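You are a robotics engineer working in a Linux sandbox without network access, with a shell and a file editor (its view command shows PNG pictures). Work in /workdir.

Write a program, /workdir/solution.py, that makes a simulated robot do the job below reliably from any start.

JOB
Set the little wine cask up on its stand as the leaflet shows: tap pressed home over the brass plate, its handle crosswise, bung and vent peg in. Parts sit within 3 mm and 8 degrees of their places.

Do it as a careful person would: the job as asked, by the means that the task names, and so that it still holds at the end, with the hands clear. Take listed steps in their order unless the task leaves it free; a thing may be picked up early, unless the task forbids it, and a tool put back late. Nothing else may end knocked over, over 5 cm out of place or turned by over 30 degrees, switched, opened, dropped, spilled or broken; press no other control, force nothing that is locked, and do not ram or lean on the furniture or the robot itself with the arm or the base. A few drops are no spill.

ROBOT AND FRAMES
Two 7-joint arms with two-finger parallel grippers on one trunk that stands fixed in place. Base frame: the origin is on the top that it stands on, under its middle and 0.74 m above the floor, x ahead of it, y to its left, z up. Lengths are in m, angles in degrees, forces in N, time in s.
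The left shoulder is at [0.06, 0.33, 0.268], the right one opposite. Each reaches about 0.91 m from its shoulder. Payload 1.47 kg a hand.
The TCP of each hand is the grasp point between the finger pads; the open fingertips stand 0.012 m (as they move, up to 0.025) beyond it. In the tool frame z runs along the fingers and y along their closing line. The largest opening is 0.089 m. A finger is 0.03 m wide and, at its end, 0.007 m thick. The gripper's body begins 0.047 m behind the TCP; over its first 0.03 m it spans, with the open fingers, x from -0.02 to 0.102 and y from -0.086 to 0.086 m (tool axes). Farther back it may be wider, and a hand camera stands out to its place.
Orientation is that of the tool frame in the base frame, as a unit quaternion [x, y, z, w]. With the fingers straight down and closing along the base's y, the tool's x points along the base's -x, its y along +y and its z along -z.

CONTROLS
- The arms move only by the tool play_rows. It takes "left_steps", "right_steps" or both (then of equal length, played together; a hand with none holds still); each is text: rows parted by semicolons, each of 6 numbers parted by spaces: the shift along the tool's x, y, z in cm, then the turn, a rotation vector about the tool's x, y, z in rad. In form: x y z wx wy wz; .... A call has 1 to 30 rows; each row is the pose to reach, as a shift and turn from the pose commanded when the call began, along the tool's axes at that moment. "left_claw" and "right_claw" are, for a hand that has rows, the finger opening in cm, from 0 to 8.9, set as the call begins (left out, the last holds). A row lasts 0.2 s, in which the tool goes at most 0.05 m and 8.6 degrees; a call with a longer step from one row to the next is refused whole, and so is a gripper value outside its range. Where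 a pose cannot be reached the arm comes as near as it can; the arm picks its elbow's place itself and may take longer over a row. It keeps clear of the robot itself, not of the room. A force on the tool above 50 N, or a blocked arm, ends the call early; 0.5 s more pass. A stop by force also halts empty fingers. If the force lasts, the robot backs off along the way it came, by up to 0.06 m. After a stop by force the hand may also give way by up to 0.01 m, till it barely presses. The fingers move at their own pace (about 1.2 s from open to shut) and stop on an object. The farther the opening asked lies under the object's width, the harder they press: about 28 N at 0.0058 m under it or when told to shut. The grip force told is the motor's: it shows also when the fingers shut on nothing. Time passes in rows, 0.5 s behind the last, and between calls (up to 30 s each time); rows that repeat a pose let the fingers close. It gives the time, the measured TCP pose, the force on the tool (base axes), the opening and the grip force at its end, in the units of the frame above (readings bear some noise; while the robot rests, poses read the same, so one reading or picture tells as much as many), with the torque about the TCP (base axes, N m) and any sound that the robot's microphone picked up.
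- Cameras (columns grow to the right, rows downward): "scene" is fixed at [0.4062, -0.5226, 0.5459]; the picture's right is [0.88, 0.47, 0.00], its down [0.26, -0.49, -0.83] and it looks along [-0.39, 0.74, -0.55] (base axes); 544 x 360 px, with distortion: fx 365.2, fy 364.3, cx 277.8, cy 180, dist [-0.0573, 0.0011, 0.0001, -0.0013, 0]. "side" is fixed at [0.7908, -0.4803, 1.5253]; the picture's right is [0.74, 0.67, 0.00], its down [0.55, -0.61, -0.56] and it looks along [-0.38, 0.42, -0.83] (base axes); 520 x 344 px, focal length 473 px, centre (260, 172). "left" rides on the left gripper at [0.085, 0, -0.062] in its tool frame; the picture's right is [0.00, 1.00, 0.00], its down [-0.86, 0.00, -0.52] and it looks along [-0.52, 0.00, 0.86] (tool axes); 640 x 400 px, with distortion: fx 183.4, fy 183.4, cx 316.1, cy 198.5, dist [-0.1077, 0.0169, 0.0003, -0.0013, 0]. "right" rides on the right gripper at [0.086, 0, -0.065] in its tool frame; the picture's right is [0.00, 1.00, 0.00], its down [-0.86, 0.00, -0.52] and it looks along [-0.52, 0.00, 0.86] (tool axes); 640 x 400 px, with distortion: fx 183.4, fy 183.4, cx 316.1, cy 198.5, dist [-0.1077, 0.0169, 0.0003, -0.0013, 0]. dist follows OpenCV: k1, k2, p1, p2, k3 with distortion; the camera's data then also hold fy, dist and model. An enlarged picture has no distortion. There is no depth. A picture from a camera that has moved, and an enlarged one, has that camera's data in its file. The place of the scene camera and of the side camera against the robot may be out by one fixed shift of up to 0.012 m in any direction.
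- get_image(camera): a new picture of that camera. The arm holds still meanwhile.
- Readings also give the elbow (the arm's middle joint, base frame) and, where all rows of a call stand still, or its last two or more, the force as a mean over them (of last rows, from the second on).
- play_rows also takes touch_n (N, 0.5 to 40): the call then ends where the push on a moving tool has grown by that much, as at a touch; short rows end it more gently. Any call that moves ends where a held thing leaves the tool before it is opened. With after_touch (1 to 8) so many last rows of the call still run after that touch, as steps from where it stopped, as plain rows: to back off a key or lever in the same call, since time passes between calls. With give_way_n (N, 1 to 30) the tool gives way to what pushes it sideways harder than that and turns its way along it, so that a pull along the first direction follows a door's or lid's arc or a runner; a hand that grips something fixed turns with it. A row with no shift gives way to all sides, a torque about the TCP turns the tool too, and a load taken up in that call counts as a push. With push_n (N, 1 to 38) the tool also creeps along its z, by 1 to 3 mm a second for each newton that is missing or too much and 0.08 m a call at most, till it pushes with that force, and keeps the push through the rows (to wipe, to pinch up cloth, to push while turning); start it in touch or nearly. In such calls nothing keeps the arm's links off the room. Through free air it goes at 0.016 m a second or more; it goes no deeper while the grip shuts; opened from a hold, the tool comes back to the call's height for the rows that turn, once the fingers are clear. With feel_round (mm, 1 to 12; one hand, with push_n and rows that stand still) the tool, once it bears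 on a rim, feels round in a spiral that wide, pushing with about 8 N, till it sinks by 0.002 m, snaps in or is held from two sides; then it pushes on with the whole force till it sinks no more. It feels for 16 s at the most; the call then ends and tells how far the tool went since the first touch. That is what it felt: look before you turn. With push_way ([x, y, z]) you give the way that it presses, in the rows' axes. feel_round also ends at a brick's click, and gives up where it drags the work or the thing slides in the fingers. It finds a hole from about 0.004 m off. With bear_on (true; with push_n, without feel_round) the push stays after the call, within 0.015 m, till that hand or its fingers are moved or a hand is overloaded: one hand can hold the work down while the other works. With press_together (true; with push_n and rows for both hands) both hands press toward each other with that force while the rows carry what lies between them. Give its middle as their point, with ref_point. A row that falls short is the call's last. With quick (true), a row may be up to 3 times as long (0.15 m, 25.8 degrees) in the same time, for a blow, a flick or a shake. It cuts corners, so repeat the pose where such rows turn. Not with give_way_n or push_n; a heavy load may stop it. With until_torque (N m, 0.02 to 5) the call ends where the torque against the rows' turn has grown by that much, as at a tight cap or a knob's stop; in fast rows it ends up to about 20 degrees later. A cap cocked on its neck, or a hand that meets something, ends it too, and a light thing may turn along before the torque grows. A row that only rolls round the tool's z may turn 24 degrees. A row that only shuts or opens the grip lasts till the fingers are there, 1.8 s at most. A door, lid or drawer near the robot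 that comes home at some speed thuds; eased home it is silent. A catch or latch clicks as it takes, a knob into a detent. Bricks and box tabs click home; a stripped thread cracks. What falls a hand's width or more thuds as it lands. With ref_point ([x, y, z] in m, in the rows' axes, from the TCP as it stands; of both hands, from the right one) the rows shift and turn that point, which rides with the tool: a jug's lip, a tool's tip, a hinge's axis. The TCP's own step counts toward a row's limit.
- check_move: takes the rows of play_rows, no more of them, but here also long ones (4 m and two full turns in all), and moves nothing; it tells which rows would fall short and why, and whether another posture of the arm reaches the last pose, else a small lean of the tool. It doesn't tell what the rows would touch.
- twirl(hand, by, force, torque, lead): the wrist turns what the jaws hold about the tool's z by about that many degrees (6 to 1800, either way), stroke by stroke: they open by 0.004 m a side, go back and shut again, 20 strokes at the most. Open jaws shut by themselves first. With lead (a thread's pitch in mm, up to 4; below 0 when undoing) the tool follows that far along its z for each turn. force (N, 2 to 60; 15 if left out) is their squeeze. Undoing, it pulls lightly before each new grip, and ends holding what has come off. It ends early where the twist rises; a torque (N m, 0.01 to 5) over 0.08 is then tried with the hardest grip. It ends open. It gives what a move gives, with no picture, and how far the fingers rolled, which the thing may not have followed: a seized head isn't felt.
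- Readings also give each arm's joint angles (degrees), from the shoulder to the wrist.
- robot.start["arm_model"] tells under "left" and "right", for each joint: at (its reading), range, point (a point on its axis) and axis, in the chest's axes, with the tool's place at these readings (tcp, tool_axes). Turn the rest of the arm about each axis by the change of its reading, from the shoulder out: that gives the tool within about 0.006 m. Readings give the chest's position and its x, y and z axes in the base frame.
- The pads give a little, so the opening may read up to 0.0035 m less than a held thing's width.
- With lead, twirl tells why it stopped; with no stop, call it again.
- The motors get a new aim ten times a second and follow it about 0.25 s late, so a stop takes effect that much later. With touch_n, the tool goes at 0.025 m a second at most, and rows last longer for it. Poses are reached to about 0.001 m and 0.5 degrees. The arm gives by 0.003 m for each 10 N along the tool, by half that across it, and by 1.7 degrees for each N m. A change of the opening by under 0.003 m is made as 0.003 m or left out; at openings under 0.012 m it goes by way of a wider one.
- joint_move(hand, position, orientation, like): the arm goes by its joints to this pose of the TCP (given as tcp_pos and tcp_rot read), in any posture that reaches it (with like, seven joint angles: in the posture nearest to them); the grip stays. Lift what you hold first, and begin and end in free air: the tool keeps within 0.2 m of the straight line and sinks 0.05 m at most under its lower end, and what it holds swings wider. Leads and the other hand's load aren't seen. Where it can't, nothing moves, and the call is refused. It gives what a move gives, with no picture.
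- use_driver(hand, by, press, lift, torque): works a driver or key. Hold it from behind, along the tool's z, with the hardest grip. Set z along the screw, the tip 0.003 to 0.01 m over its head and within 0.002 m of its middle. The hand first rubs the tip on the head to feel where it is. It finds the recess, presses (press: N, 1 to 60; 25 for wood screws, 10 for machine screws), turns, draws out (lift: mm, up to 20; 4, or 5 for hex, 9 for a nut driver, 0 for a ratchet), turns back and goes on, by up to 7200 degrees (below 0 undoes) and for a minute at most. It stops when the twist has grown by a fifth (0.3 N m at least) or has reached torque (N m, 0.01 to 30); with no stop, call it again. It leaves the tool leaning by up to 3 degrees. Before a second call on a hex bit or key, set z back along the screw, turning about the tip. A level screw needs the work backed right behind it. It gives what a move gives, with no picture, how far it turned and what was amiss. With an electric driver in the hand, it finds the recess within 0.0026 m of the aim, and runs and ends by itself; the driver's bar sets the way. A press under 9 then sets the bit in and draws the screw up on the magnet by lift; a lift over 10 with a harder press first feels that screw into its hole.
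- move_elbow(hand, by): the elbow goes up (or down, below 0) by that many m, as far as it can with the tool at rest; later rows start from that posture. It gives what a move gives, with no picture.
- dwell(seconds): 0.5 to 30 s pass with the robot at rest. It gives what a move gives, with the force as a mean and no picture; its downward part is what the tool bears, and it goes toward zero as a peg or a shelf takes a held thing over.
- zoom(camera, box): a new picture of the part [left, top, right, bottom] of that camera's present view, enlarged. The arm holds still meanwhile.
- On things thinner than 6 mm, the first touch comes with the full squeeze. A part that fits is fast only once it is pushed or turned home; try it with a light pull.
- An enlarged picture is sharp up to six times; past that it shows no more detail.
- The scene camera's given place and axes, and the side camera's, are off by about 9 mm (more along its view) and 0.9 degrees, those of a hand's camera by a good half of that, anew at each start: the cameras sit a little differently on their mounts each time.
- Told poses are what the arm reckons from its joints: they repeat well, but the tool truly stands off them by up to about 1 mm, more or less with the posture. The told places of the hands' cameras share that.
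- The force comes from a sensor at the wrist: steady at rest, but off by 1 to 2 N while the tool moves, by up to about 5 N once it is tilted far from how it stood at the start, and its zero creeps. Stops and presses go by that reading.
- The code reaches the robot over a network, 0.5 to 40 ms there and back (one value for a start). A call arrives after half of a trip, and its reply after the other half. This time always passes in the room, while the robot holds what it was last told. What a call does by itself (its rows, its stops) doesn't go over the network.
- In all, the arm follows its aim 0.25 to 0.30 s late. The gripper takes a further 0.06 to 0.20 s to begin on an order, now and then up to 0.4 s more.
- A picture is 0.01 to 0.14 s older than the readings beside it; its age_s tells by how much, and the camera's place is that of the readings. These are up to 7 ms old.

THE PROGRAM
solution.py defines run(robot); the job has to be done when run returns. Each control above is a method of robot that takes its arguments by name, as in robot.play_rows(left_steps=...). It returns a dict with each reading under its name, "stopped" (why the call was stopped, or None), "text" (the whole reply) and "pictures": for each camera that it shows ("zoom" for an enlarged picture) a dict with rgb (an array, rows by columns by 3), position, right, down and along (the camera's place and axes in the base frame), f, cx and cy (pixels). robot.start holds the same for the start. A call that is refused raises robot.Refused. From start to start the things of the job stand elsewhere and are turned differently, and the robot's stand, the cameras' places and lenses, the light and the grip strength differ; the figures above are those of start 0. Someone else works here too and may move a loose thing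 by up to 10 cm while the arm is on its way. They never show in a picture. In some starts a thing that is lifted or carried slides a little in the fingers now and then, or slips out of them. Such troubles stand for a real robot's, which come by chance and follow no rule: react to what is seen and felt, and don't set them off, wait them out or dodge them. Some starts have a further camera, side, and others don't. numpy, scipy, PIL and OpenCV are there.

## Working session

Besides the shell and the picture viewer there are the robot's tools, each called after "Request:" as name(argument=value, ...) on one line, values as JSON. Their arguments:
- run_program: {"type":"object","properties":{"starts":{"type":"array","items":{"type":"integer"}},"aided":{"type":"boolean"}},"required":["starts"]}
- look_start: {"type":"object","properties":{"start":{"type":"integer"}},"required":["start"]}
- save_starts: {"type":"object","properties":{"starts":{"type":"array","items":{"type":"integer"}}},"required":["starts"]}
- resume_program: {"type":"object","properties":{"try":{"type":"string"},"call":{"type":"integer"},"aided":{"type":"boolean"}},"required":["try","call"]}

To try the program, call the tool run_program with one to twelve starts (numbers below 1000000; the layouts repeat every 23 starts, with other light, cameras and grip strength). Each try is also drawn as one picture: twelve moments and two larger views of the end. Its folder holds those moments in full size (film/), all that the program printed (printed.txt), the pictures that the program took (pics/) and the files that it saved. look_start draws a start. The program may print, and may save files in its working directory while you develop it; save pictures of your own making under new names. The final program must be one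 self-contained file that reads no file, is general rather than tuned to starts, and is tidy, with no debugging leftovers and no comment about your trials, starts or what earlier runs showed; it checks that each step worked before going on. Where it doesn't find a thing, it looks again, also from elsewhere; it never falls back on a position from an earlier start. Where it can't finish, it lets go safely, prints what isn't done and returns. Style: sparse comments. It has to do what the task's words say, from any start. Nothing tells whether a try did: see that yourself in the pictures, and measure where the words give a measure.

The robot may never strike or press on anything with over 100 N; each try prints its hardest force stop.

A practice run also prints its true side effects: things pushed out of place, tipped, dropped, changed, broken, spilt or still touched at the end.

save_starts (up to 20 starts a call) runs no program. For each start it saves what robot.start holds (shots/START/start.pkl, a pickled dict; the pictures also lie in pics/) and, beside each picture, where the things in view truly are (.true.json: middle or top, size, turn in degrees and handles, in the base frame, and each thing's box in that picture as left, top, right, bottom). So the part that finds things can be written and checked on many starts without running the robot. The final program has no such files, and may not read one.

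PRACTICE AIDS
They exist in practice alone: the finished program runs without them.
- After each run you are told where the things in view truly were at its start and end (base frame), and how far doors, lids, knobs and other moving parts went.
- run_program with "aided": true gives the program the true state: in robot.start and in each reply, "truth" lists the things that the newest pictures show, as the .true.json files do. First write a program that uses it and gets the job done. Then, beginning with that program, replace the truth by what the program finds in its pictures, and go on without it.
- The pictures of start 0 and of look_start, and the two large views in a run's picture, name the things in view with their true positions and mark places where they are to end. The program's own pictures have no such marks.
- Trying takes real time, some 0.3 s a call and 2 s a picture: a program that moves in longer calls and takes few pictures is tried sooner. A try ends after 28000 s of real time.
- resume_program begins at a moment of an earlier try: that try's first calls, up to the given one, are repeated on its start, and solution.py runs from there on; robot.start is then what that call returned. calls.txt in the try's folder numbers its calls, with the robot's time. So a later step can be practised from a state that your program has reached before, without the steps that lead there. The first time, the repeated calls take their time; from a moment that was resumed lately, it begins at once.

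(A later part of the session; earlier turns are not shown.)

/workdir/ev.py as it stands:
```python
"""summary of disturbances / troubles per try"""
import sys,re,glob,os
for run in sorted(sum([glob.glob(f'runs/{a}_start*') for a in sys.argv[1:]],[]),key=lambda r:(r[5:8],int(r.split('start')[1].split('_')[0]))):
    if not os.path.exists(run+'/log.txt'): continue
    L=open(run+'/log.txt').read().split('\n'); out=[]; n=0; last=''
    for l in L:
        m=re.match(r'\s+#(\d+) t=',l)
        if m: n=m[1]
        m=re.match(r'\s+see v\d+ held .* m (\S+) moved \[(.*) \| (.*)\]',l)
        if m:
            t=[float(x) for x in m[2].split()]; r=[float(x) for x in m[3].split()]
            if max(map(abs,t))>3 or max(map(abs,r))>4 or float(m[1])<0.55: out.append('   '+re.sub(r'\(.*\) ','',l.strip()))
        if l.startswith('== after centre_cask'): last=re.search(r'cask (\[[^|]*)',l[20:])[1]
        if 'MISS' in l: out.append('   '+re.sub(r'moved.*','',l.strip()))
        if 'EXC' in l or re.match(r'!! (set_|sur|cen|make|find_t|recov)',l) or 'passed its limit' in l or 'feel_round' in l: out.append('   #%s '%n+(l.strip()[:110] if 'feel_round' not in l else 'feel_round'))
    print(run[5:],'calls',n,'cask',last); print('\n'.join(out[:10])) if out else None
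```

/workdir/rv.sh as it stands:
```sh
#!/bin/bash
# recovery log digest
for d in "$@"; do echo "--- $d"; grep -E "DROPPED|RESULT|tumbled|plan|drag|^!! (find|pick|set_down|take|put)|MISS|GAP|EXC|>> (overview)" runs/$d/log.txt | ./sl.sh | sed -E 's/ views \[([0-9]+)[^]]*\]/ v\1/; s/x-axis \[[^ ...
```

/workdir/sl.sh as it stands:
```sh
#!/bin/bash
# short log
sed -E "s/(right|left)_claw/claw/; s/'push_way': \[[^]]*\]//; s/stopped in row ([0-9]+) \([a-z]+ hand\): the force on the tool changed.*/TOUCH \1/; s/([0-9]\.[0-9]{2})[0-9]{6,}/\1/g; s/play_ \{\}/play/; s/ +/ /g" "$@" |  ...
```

Request:
run_program(starts=[102,103,104,105,106,107,108,109,110,111,112,113])

```text
start 102: the program ran to its end; ended at 715 s after 529 calls; force stops 0; side effects: none; picture: runs/031_start102/film.png
truly, at the start (base frame, m): cask stand base middle [0.262, 0.164, 0.01], turned 76.0 degrees; cask saddle middle [0.21, -0.12, 0.034], turned 90.0 degrees; cask saddle middle [0.14, -0.12, 0.034], turned 90.0 degrees; notched rail middle [0.277, -0.136, 0.01], turned 77.0 degrees; little wine cask middle [0.06, 0.15, 0.07], turned 180.0 degrees; tap handle middle [0.225, 0.42, 0.02], turned -180.0 degrees; wooden bung middle [0.225, 0.475, 0.018], turned 90.0 degrees; vent peg middle [0.225, 0.525, 0.019], turned 90.0 degrees; brass tap middle [0.225, 0.345, 0.022], turned -180.0 degrees
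truly, at the end (base frame, m): cask stand base middle [0.262, 0.165, 0.01], turned 76.0 degrees; cask saddle middle [0.266, 0.18, 0.039], turned 166.0 degrees; cask saddle middle [0.246, 0.102, 0.039], turned 166.0 degrees; notched rail middle [0.256, 0.141, 0.037], turned 76.0 degrees; little wine cask middle [0.256, 0.141, 0.116], turned 166.0 degrees; tap handle middle [0.28, 0.234, 0.098], turned 165.0 degrees; wooden bung middle [0.257, 0.14, 0.155], turned 76.0 degrees; vent peg middle [0.256, 0.14, 0.168], turned 76.0 degrees; brass tap middle [0.275, 0.214, 0.075], turned 166.0 degrees
handle in the tap: the handle did not enter its hole
handle in the tap: the handle did not enter its hole

start 103: the program ran to its end; ended at 491 s after 363 calls; force stops 0; side effects: none; picture: runs/031_start103/film.png
truly, at the start (base frame, m): cask stand base middle [0.161, 0.104, 0.01], turned 84.0 degrees; cask saddle middle [0.16, -0.12, 0.034], turned 90.0 degrees; cask saddle middle [0.09, -0.12, 0.034], turned 90.0 degrees; notched rail middle [0.263, -0.165, 0.01], turned 107.0 degrees; little wine cask middle [0.01, 0.15, 0.07], turned 180.0 degrees; tap handle middle [0.175, 0.42, 0.02], turned -180.0 degrees; wooden bung middle [0.175, 0.475, 0.018], turned 90.0 degrees; vent peg middle [0.175, 0.525, 0.019], turned 90.0 degrees; brass tap middle [0.175, 0.345, 0.022], turned -180.0 degrees
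truly, at the end (base frame, m): cask stand base middle [0.161, 0.104, 0.01], turned 84.0 degrees; cask saddle middle [0.163, 0.119, 0.039], turned 174.0 degrees; cask saddle middle [0.155, 0.039, 0.039], turned 174.0 degrees; notched rail middle [0.159, 0.079, 0.037], turned 84.0 degrees; little wine cask middle [0.159, 0.079, 0.116], turned 174.0 degrees; tap handle middle [0.169, 0.174, 0.098], turned 174.0 degrees; wooden bung middle [0.16, 0.078, 0.155], turned 84.0 degrees; vent peg middle [0.159, 0.079, 0.168], turned 84.0 degrees; brass tap middle [0.166, 0.154, 0.075], turned 174.0 degrees

start 104: the program ran to its end; ended at 498 s after 371 calls; force stops 0; side effects: none; picture: runs/031_start104/film.png
truly, at the start (base frame, m): cask stand base middle [0.244, 0.121, 0.01], turned 72.0 degrees; cask saddle middle [0.21, -0.12, 0.034], turned 90.0 degrees; cask saddle middle [0.14, -0.12, 0.034], turned 90.0 degrees; notched rail middle [0.288, -0.086, 0.01], turned 96.0 degrees; little wine cask middle [0.06, 0.15, 0.07], turned -180.0 degrees; tap handle middle [0.225, 0.42, 0.02], turned -180.0 degrees; wooden bung middle [0.225, 0.475, 0.018], turned 90.0 degrees; vent peg middle [0.225, 0.525, 0.019], turned 90.0 degrees; brass tap middle [0.225, 0.345, 0.022], turned -180.0 degrees
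truly, at the end (base frame, m): cask stand base middle [0.244, 0.121, 0.01], turned 72.0 degrees; cask saddle middle [0.248, 0.136, 0.039], turned 162.0 degrees; cask saddle middle [0.223, 0.059, 0.039], turned 162.0 degrees; notched rail middle [0.235, 0.098, 0.037], turned 72.0 degrees; little wine cask middle [0.236, 0.098, 0.116], turned 162.0 degrees; tap handle middle [0.266, 0.189, 0.098], turned 162.0 degrees; wooden bung middle [0.236, 0.097, 0.155], turned 72.0 degrees; vent peg middle [0.236, 0.098, 0.169], turned 72.0 degrees; brass tap middle [0.259, 0.17, 0.075], turned 162.0 degrees

start 105: the program ran to its end; ended at 494 s after 382 calls; force stops 0; side effects: none; picture: runs/031_start105/film.png
truly, at the start (base frame, m): cask stand base middle [0.225, 0.113, 0.01], turned 75.0 degrees; cask saddle middle [0.21, -0.12, 0.034], turned 90.0 degrees; cask saddle middle [0.14, -0.12, 0.034], turned 90.0 degrees; notched rail middle [0.255, -0.114, 0.01], turned 104.0 degrees; little wine cask middle [0.06, 0.15, 0.07], turned 180.0 degrees; tap handle middle [0.225, 0.42, 0.02], turned -180.0 degrees; wooden bung middle [0.225, 0.475, 0.018], turned 90.0 degrees; vent peg middle [0.225, 0.525, 0.019], turned 90.0 degrees; brass tap middle [0.225, 0.345, 0.022], turned -180.0 degrees
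truly, at the end (base frame, m): cask stand base middle [0.225, 0.113, 0.01], turned 75.0 degrees; cask saddle middle [0.229, 0.128, 0.039], turned 166.0 degrees; cask saddle middle [0.208, 0.05, 0.039], turned 165.0 degrees; notched rail middle [0.218, 0.089, 0.037], turned 76.0 degrees; little wine cask middle [0.218, 0.088, 0.116], turned 165.0 degrees; tap handle middle [0.243, 0.181, 0.097], turned 165.0 degrees; wooden bung middle [0.218, 0.088, 0.155], turned 75.0 degrees; vent peg middle [0.218, 0.088, 0.169], turned 76.0 degrees; brass tap middle [0.237, 0.161, 0.075], turned 165.0 degrees

start 106: the program ran to its end; ended at 970 s after 583 calls; force stops 0; side effects: none; picture: runs/031_start106/film.png
truly, at the start (base frame, m): cask stand base middle [0.168, 0.109, 0.01], turned 78.0 degrees; cask saddle middle [0.16, -0.12, 0.034], turned 90.0 degrees; cask saddle middle [0.09, -0.12, 0.034], turned 90.0 degrees; notched rail middle [0.242, -0.092, 0.01], turned 110.0 degrees; little wine cask middle [0.01, 0.15, 0.07], turned -180.0 degrees; tap handle middle [0.175, 0.42, 0.02], turned -180.0 degrees; wooden bung middle [0.175, 0.475, 0.018], turned 90.0 degrees; vent peg middle [0.175, 0.525, 0.019], turned 90.0 degrees; brass tap middle [0.175, 0.345, 0.022], turned -180.0 degrees
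truly, at the end (base frame, m): cask stand base middle [0.167, 0.11, 0.01], turned 78.0 degrees; cask saddle middle [0.171, 0.125, 0.039], turned 168.0 degrees; cask saddle middle [0.153, 0.046, 0.039], turned 168.0 degrees; notched rail middle [0.162, 0.085, 0.037], turned 78.0 degrees; little wine cask middle [0.161, 0.082, 0.115], turned 167.0 degrees; tap handle middle [0.182, 0.176, 0.096], turned 167.0 degrees; wooden bung middle [0.161, 0.083, 0.155], turned 78.0 degrees; vent peg middle [0.161, 0.083, 0.168], turned -137.0 degrees; brass tap middle [0.178, 0.156, 0.074], turned 167.0 degrees
front saddle in its slot: the saddle left the fingers
vent peg in: the vent peg has shifted in the fingers
vent peg in: the vent peg has shifted in the fingers
vent peg in: the left arm refused: it found no way there; nothing moved
vent peg in: the left arm refused: it found no way there; nothing moved
vent peg in: the left arm refused: it found no way there; nothing moved
vent peg in: the left arm refused: it found no way there; nothing moved
vent peg in: the left arm refused: it found no way there; nothing moved
Not done: vent peg in; last look at the handle; last look at the cask

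start 107: the program ran to its end; ended at 910 s after 454 calls; force stops 0; side effects: none; picture: runs/031_start107/film.png
truly, at the start (base frame, m): cask stand base middle [0.212, 0.127, 0.01], turned 88.0 degrees; cask saddle middle [0.16, -0.12, 0.034], turned 90.0 degrees; cask saddle middle [0.09, -0.12, 0.034], turned 90.0 degrees; notched rail middle [0.29, -0.13, 0.01], turned 95.0 degrees; little wine cask middle [0.01, 0.15, 0.07], turned -180.0 degrees; tap handle middle [0.175, 0.42, 0.02], turned -180.0 degrees; wooden bung middle [0.175, 0.475, 0.018], turned 90.0 degrees; vent peg middle [0.175, 0.525, 0.019], turned 90.0 degrees; brass tap middle [0.175, 0.345, 0.022], turned -180.0 degrees
truly, at the end (base frame, m): cask stand base middle [0.213, 0.126, 0.01], turned 89.0 degrees; cask saddle middle [0.213, 0.141, 0.039], turned 179.0 degrees; cask saddle middle [0.211, 0.061, 0.039], turned 179.0 degrees; notched rail middle [0.212, 0.1, 0.037], turned 88.0 degrees; little wine cask middle [0.212, 0.1, 0.116], turned 179.0 degrees; tap handle middle [0.175, 0.42, 0.02], turned -180.0 degrees; wooden bung middle [0.175, 0.475, 0.018], turned 90.0 degrees; vent peg middle [0.175, 0.525, 0.019], turned 90.0 degrees; brass tap middle [0.161, 0.318, 0.02], turned 52.0 degrees
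tap pressed home: the tap left the fingers
tap pressed home: the left arm refused: it found no way there; nothing moved
tap pressed home: the left arm refused: it found no way there; nothing moved
tap pressed home: the left arm refused: it found no way there; nothing moved
tap pressed home: the left arm refused: it found no way there; nothing moved
tap pressed home: the left arm refused: it found no way there; nothing moved
tap pressed home: the left arm refused: it found no way there; nothing moved
Not done: tap pressed home; cask in the middle; handle in the tap; bung in; vent peg in; last look at the handle; last look at the cask

start 108: the program ran to its end; ended at 488 s after 363 calls; force stops 0; side effects: none; picture: runs/031_start108/film.png
truly, at the start (base frame, m): cask stand base middle [0.205, 0.171, 0.01], turned 84.0 degrees; cask saddle middle [0.16, -0.12, 0.034], turned 90.0 degrees; cask saddle middle [0.09, -0.12, 0.034], turned 90.0 degrees; notched rail middle [0.245, -0.026, 0.01], turned 114.0 degrees; little wine cask middle [0.01, 0.15, 0.07], turned 180.0 degrees; tap handle middle [0.175, 0.42, 0.02], turned -180.0 degrees; wooden bung middle [0.175, 0.475, 0.018], turned 90.0 degrees; vent peg middle [0.175, 0.525, 0.019], turned 90.0 degrees; brass tap middle [0.175, 0.345, 0.022], turned -180.0 degrees
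truly, at the end (base frame, m): cask stand base middle [0.205, 0.172, 0.01], turned 84.0 degrees; cask saddle middle [0.206, 0.187, 0.039], turned 174.0 degrees; cask saddle middle [0.198, 0.107, 0.039], turned 174.0 degrees; notched rail middle [0.202, 0.147, 0.037], turned 84.0 degrees; little wine cask middle [0.202, 0.148, 0.116], turned 174.0 degrees; tap handle middle [0.212, 0.244, 0.098], turned 173.0 degrees; wooden bung middle [0.202, 0.147, 0.155], turned 84.0 degrees; vent peg middle [0.202, 0.148, 0.169], turned 84.0 degrees; brass tap middle [0.21, 0.224, 0.075], turned 174.0 degrees

start 109: the program ran to its end; ended at 516 s after 372 calls; force stops 0; side effects: none; picture: runs/031_start109/film.png
truly, at the start (base frame, m): cask stand base middle [0.253, 0.151, 0.01], turned 75.0 degrees; cask saddle middle [0.21, -0.12, 0.034], turned 90.0 degrees; cask saddle middle [0.14, -0.12, 0.034], turned 90.0 degrees; notched rail middle [0.306, -0.095, 0.01], turned 108.0 degrees; little wine cask middle [0.06, 0.15, 0.07], turned 180.0 degrees; tap handle middle [0.225, 0.42, 0.02], turned -180.0 degrees; wooden bung middle [0.225, 0.475, 0.018], turned 90.0 degrees; vent peg middle [0.225, 0.525, 0.019], turned 90.0 degrees; brass tap middle [0.225, 0.345, 0.022], turned -180.0 degrees
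truly, at the end (base frame, m): cask stand base middle [0.253, 0.151, 0.01], turned 75.0 degrees; cask saddle middle [0.256, 0.166, 0.039], turned 165.0 degrees; cask saddle middle [0.236, 0.088, 0.039], turned 165.0 degrees; notched rail middle [0.245, 0.127, 0.037], turned 75.0 degrees; little wine cask middle [0.246, 0.127, 0.116], turned 165.0 degrees; tap handle middle [0.271, 0.219, 0.098], turned 165.0 degrees; wooden bung middle [0.246, 0.126, 0.155], turned 75.0 degrees; vent peg middle [0.246, 0.127, 0.168], turned 76.0 degrees; brass tap middle [0.265, 0.2, 0.075], turned 165.0 degrees

start 110: the program ran to its end; ended at 482 s after 361 calls; force stops 0; side effects: none; picture: runs/031_start110/film.png
truly, at the start (base frame, m): cask stand base middle [0.257, 0.161, 0.01], turned 107.0 degrees; cask saddle middle [0.21, -0.12, 0.034], turned 90.0 degrees; cask saddle middle [0.14, -0.12, 0.034], turned 90.0 degrees; notched rail middle [0.328, -0.159, 0.01], turned 86.0 degrees; little wine cask middle [0.06, 0.15, 0.07], turned 180.0 degrees; tap handle middle [0.225, 0.42, 0.02], turned -180.0 degrees; wooden bung middle [0.225, 0.475, 0.018], turned 90.0 degrees; vent peg middle [0.225, 0.525, 0.019], turned 90.0 degrees; brass tap middle [0.225, 0.345, 0.022], turned -180.0 degrees
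truly, at the end (base frame, m): cask stand base middle [0.257, 0.161, 0.01], turned 107.0 degrees; cask saddle middle [0.252, 0.176, 0.039], turned -163.0 degrees; cask saddle middle [0.276, 0.099, 0.039], turned -163.0 degrees; notched rail middle [0.263, 0.137, 0.037], turned 107.0 degrees; little wine cask middle [0.264, 0.137, 0.115], turned -163.0 degrees; tap handle middle [0.236, 0.228, 0.098], turned -163.0 degrees; wooden bung middle [0.263, 0.136, 0.155], turned 108.0 degrees; vent peg middle [0.263, 0.137, 0.168], turned 107.0 degrees; brass tap middle [0.241, 0.209, 0.075], turned -163.0 degrees

start 111: the program ran to its end; ended at 474 s after 353 calls; force stops 0; side effects: none; picture: runs/031_start111/film.png
truly, at the start (base frame, m): cask stand base middle [0.204, 0.174, 0.01], turned 92.0 degrees; cask saddle middle [0.21, -0.12, 0.034], turned 90.0 degrees; cask saddle middle [0.14, -0.12, 0.034], turned 90.0 degrees; notched rail middle [0.271, -0.17, 0.01], turned 85.0 degrees; little wine cask middle [0.06, 0.15, 0.07], turned -180.0 degrees; tap handle middle [0.225, 0.42, 0.02], turned -180.0 degrees; wooden bung middle [0.225, 0.475, 0.018], turned 90.0 degrees; vent peg middle [0.225, 0.525, 0.019], turned 90.0 degrees; brass tap middle [0.225, 0.345, 0.022], turned -180.0 degrees
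truly, at the end (base frame, m): cask stand base middle [0.204, 0.174, 0.01], turned 92.0 degrees; cask saddle middle [0.203, 0.19, 0.039], turned -178.0 degrees; cask saddle middle [0.206, 0.109, 0.039], turned -178.0 degrees; notched rail middle [0.204, 0.149, 0.037], turned 92.0 degrees; little wine cask middle [0.204, 0.149, 0.115], turned -178.0 degrees; tap handle middle [0.201, 0.244, 0.097], turned -178.0 degrees; wooden bung middle [0.205, 0.148, 0.155], turned 92.0 degrees; vent peg middle [0.205, 0.149, 0.169], turned 93.0 degrees; brass tap middle [0.201, 0.224, 0.074], turned -178.0 degrees

start 112: the program ran to its end; ended at 475 s after 354 calls; force stops 0; side effects: none; picture: runs/031_start112/film.png
truly, at the start (base frame, m): cask stand base middle [0.204, 0.129, 0.01], turned 79.0 degrees; cask saddle middle [0.16, -0.12, 0.034], turned 90.0 degrees; cask saddle middle [0.09, -0.12, 0.034], turned 90.0 degrees; notched rail middle [0.241, -0.158, 0.01], turned 80.0 degrees; little wine cask middle [0.01, 0.15, 0.07], turned -180.0 degrees; tap handle middle [0.175, 0.42, 0.02], turned -180.0 degrees; wooden bung middle [0.175, 0.475, 0.018], turned 90.0 degrees; vent peg middle [0.175, 0.525, 0.019], turned 90.0 degrees; brass tap middle [0.175, 0.345, 0.022], turned -180.0 degrees
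truly, at the end (base frame, m): cask stand base middle [0.204, 0.129, 0.01], turned 79.0 degrees; cask saddle middle [0.207, 0.144, 0.039], turned 169.0 degrees; cask saddle middle [0.192, 0.065, 0.039], turned 169.0 degrees; notched rail middle [0.199, 0.105, 0.037], turned 79.0 degrees; little wine cask middle [0.199, 0.104, 0.116], turned 169.0 degrees; tap handle middle [0.217, 0.199, 0.098], turned 170.0 degrees; wooden bung middle [0.2, 0.104, 0.155], turned 79.0 degrees; vent peg middle [0.199, 0.104, 0.168], turned 80.0 degrees; brass tap middle [0.213, 0.179, 0.075], turned 169.0 degrees

start 113: the program ran to its end; ended at 505 s after 375 calls; force stops 0; side effects: none; picture: runs/031_start113/film.png
truly, at the start (base frame, m): cask stand base middle [0.213, 0.175, 0.01], turned 103.0 degrees; cask saddle middle [0.16, -0.12, 0.034], turned 90.0 degrees; cask saddle middle [0.09, -0.12, 0.034], turned 90.0 degrees; notched rail middle [0.24, -0.049, 0.01], turned 102.0 degrees; little wine cask middle [0.01, 0.15, 0.07], turned -180.0 degrees; tap handle middle [0.175, 0.42, 0.02], turned -180.0 degrees; wooden bung middle [0.175, 0.475, 0.018], turned 90.0 degrees; vent peg middle [0.175, 0.525, 0.019], turned 90.0 degrees; brass tap middle [0.175, 0.345, 0.022], turned -180.0 degrees
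truly, at the end (base frame, m): cask stand base middle [0.218, 0.175, 0.01], turned 102.0 degrees; cask saddle middle [0.215, 0.19, 0.039], turned -168.0 degrees; cask saddle middle [0.231, 0.111, 0.039], turned -168.0 degrees; notched rail middle [0.223, 0.15, 0.037], turned 102.0 degrees; little wine cask middle [0.223, 0.15, 0.115], turned -168.0 degrees; tap handle middle [0.204, 0.244, 0.097], turned -169.0 degrees; wooden bung middle [0.224, 0.15, 0.155], turned 102.0 degrees; vent peg middle [0.223, 0.15, 0.168], turned 100.0 degrees; brass tap middle [0.208, 0.224, 0.075], turned -168.0 degrees
```

```bash
cd /workdir; python3 ev.py 031; ./rv.sh 031_start106 031_start107
```

```text
031_start102 calls 529 cask [-0.48 -0.79 -0.13 
   see v098 held saddle m 0.91 moved [1.00 0.30 -3.28 | -0.36 -1.99 -0.21] fit47
   #125 feel_round
   see v295 held handle m 0.82 moved [0.63 -0.05 -3.25 | -0.01 0.88 -0.00] fit137
   #303 !! set_handle the handle did not enter its hole
   #364 !! set_handle the handle did not enter its hole
031_start103 calls 363 cask [-0.66 -0.73 -0.23 
   MISS v041 rail (333.5 100.2 -0.4 | yaw 89.61 tilt 0.07) m 0.44 
   MISS v043 rail (333.5 58.6 -0.0 | yaw 89.62 tilt 0.02) m 0.34 
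   #106 feel_round
031_start104 calls 371 cask [-0.62 0.29 0.02 
   see v072 held saddle m 0.91 moved [0.40 -0.47 -4.45 | 0.52 -1.83 0.11] fit38
   #77 feel_round
   see v120 held rail m 0.83 moved [-0.03 -0.72 -3.83 | 0.37 1.21 0.00] fit57
031_start105 calls 382 cask [-1.44 -0.49 0.28 
   MISS v035 rack (205.9 -117.2 0.3 | yaw -76.29 tilt 0.02) m 0.45 
031_start106 calls 578 cask [-0.37 0.01 -0.26 
   #67 EXC #68 right play_rows (160.8 -119.8 131.1 | yaw -90.65 tilt 167.90) the saddle left the fingers | stopped in
   #67 !! set_on_base the saddle left the fingers
   see v160 held saddle m 0.80 moved [0.49 0.03 -9.21 | -0.20 -3.44 -0.46] fit112
   #165 feel_round
   see v429 held vent peg m 0.49 moved [4.14 -0.31 -16.20 | -0.51 -3.86 -0.00] fit248
   MISS v431 held vent peg (162.6 84.8 181.8 | yaw 77.98 tilt 2.93) m 0.40 
   #430 !! set_plug the vent peg has shifted in the fingers
   MISS v435 held vent peg (162.5 82.8 208.4 | yaw 78.05 tilt 1.73) m 0.45 
   #434 !! set_plug the vent peg has shifted in the fingers
   #575 EXC #575 left joint_move (269.1 344.5 239.0 | yaw 83.05 tilt 176.13) the left arm refused: it found no way the
031_start107 calls 446 cask 
   see v075 held saddle m 0.90 moved [0.51 0.15 -4.20 | 0.22 -0.88 -0.15] fit43
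   #76 feel_round
   see v098 held saddle m 0.89 moved [0.49 0.50 -5.37 | -0.49 -1.51 -0.04] fit48
   #127 feel_round
   #192 EXC #193 left play_rows (175.7 377.4 71.6 | yaw 80.18 tilt 164.12) the tap left the fingers | stopped in row 9
   #195 !! set_tap the tap left the fingers
   #233 EXC #233 left joint_move (189.0 344.9 220.2 | yaw -6.36 tilt 162.01) the left arm refused: it found no way the
   #233 !! set_down the left arm refused: it found no way there; nothing moved
   #233 !! set_up the left arm refused: it found no way there; nothing moved
   #274 EXC #274 left joint_move (189.8 345.1 220.6 | yaw -6.41 tilt 161.44) the left arm refused: it found no way the
031_start108 calls 363 cask [1.05 -0.32 -0.11 
   see v071 held saddle m 0.89 moved [-0.14 0.38 -7.02 | -0.26 -1.34 -0.29] fit38
   see v093 held saddle m 0.93 moved [0.04 0.25 -8.32 | -0.33 -0.19 -0.42] fit47
031_start109 calls 372 cask [-0.54 0.16 -0.09 
   see v074 held saddle m 0.92 moved [-0.24 0.26 -7.05 | -0.21 -2.11 -0.22] fit38
   #102 feel_round
   #125 feel_round
031_start110 calls 361 cask [-0.77 -0.01 0.08 
031_start111 calls 353 cask [-0.69 -0.32 -0.20 
031_start112 calls 354 cask [-0.83 0.12 -0.05 
   MISS v040 rail (331.9 48.2 0.0 | yaw 90.04 tilt 0.13) m 0.38 
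031_start113 calls 375 cask [-1.29 -0.80 -0.10 
   MISS v039 rail (333.7 71.0 -0.0 | yaw 89.82 tilt 0.02) m 0.57 
   MISS v041 rail (333.2 110.2 0.1 | yaw 89.95 tilt 0.03) m 0.59 
   #127 feel_round
   #129 feel_round
--- 031_start106
>> overview #48
 EXC #68 right play_rows (160 -119 131 -90 167) the saddle left the fingers stopped in row 4 (right hand): the held thing left the tool; the commanded
 tumbled saddle v73 spot [ 160 -119 0 ] r 57 -> (161 -120 -0 -90 0) m90 17.1s
 tumbled saddle v85 spot [ 160 -120 -0] r 24 -> (160 -120 -1 -90 0) m89 14.3s
 plan right part (160 -120 0 89 0) tool (161 -87 55 -90 174) w 12 station (275 -220 0 0 0) tool (307 -220 55 180 175) 20.5s
 tumbled saddle v126 spot [ 275 -219 0 ] r 57 -> (275 -219 -0 0 0) m92 17.6s
 tumbled saddle v138 spot [ 275 -219 -0] r 24 -> (275 -219 -0 0 0) m87 16.0s
>> overview #240
 MISS v431 held vent peg (162 84 181 77 2) m40 moved [1 -0 -5 -0 1 -0] fit256
 MISS v435 held vent peg (162 82 208 78 1) m45 moved [-1 0 4 0 0 0] fit258
 tumbled vent peg v447 spot [176 525 17] r 36 -> (174 539 23 -179 86) m87 6.3s
 tumbled vent peg v459 spot [174 540 17] r 18 -> (174 539 23 -179 86) m85 5.4s
 plan left part (174 539 23 -89 86) tool (174 542 44 -89 178) w 13 station (234 540 6 135 90) tool (237 540 27 -180 175) 8.7s
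 tumbled vent peg v500 spot [234 540 0 ] r 36 -> (234 539 5 88 87) m84 4.6s
 tumbled vent peg v512 spot [235 539 -0] r 18 -> (234 538 6 89 88) m77 3.7s
 plan left part (234 538 6 -0 88) tool (252 538 27 -0 176) w 13 station (162 83 176 -101 0) tool (166 103 194 -99 94) 4.7s
 tumbled vent peg v564 spot [160 83 167] r 36 -> (162 83 167 78 0) m96 4.3s
 tumbled vent peg v570 spot [162 83 152] r 18 -> (162 83 166 78 0) m98 3.3s
 EXC #575 left joint_move (269 344 239 83 176) REFUSED
--- 031_start107
>> overview #48
>> overview #159
 EXC #193 left play_rows (175 377 71 80 164) the tap left the fingers stopped in row 9 (left hand): the held thing left the tool; the commanded pose i
 tumbled tap v202 spot [173 345 16] r 45 -> (174 365 29 83 3) m87 17.3s
 tumbled tap v213 spot [172 345 0] r 21 -> (174 365 30 83 2) m90 16.6s
 plan left part (174 365 30 83 2) tool (188 344 43 -6 161) w 58 station (295 291 9 -45 90) tool (289 314 26 -135 110) 8.9s
 EXC #233 left joint_move (189 344 220 -6 162) REFUSED
!! set_down REFUSED
 tumbled tap v243 spot [172 345 16] r 45 -> (174 365 28 83 3) m87 17.3s
 tumbled tap v254 spot [172 345 -0] r 21 -> (174 366 29 83 2) m89 14.3s
 plan left part (174 366 29 83 2) tool (189 344 43 -6 161) w 58 station (295 291 9 -45 90) tool (290 315 26 -135 110) 8.1s
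 EXC #274 left joint_move (189 345 220 -6 161) REFUSED
!! set_down REFUSED
 tumbled tap v284 spot [173 345 18] r 45 -> (175 366 29 84 2) m86 14.9s
 tumbled tap v295 spot [173 346 0] r 21 -> (175 366 29 84 2) m90 14.2s
 plan left part (175 366 29 84 2) tool (187 345 44 -6 160) w 58 station (295 291 9 -45 90) tool (291 315 23 -135 110) 9.3s
 EXC #315 left joint_move (188 345 219 -5 160) REFUSED
!! set_down REFUSED
 tumbled tap v325 spot [172 346 16] r 45 -> (175 366 29 85 2) m86 16.8s
 tumbled tap v336 spot [173 346 0 ] r 21 -> (175 366 29 85 2) m91 15.4s
 plan left part (175 366 29 85 2) tool (188 345 44 -5 159) w 58 station (295 291 9 -45 90) tool (291 315 23 -135 110) 7.9s
 EXC #357 left joint_move (188 346 220 -5 159) REFUSED
!! set_down REFUSED
 tumbled tap v367 spot [173 345 16] r 45 -> (175 366 29 85 2) m88 16.2s
 tumbled tap v378 spot [173 345 0] r 21 -> (175 366 30 85 2) m91 15.5s
 plan left part (175 366 30 85 2) tool (188 345 44 -5 158) w 58 station (295 291 9 -45 90) tool (291 315 23 -135 110) 8.3s
 EXC #399 left joint_move (187 346 220 -5 158) REFUSED
!! set_down REFUSED
 EXC #406 left joint_move (206 346 219 -5 159) REFUSED
 EXC #410 left joint_move (192 346 220 -0 179) REFUSED
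 tumbled tap v409 spot [172 345 17] r 45 -> (175 366 30 85 2) m86 16.6s
 tumbled tap v418 spot [173 345 1] r 21 -> (175 366 29 85 2) m91 15.8s
 plan left part (175 366 29 85 2) tool (190 345 42 -5 160) w 58 station (295 291 9 -45 90) tool (289 314 26 -135 110) 8.8s
 EXC #438 left joint_move (190 346 221 -5 160) REFUSED
!! set_down REFUSED
```

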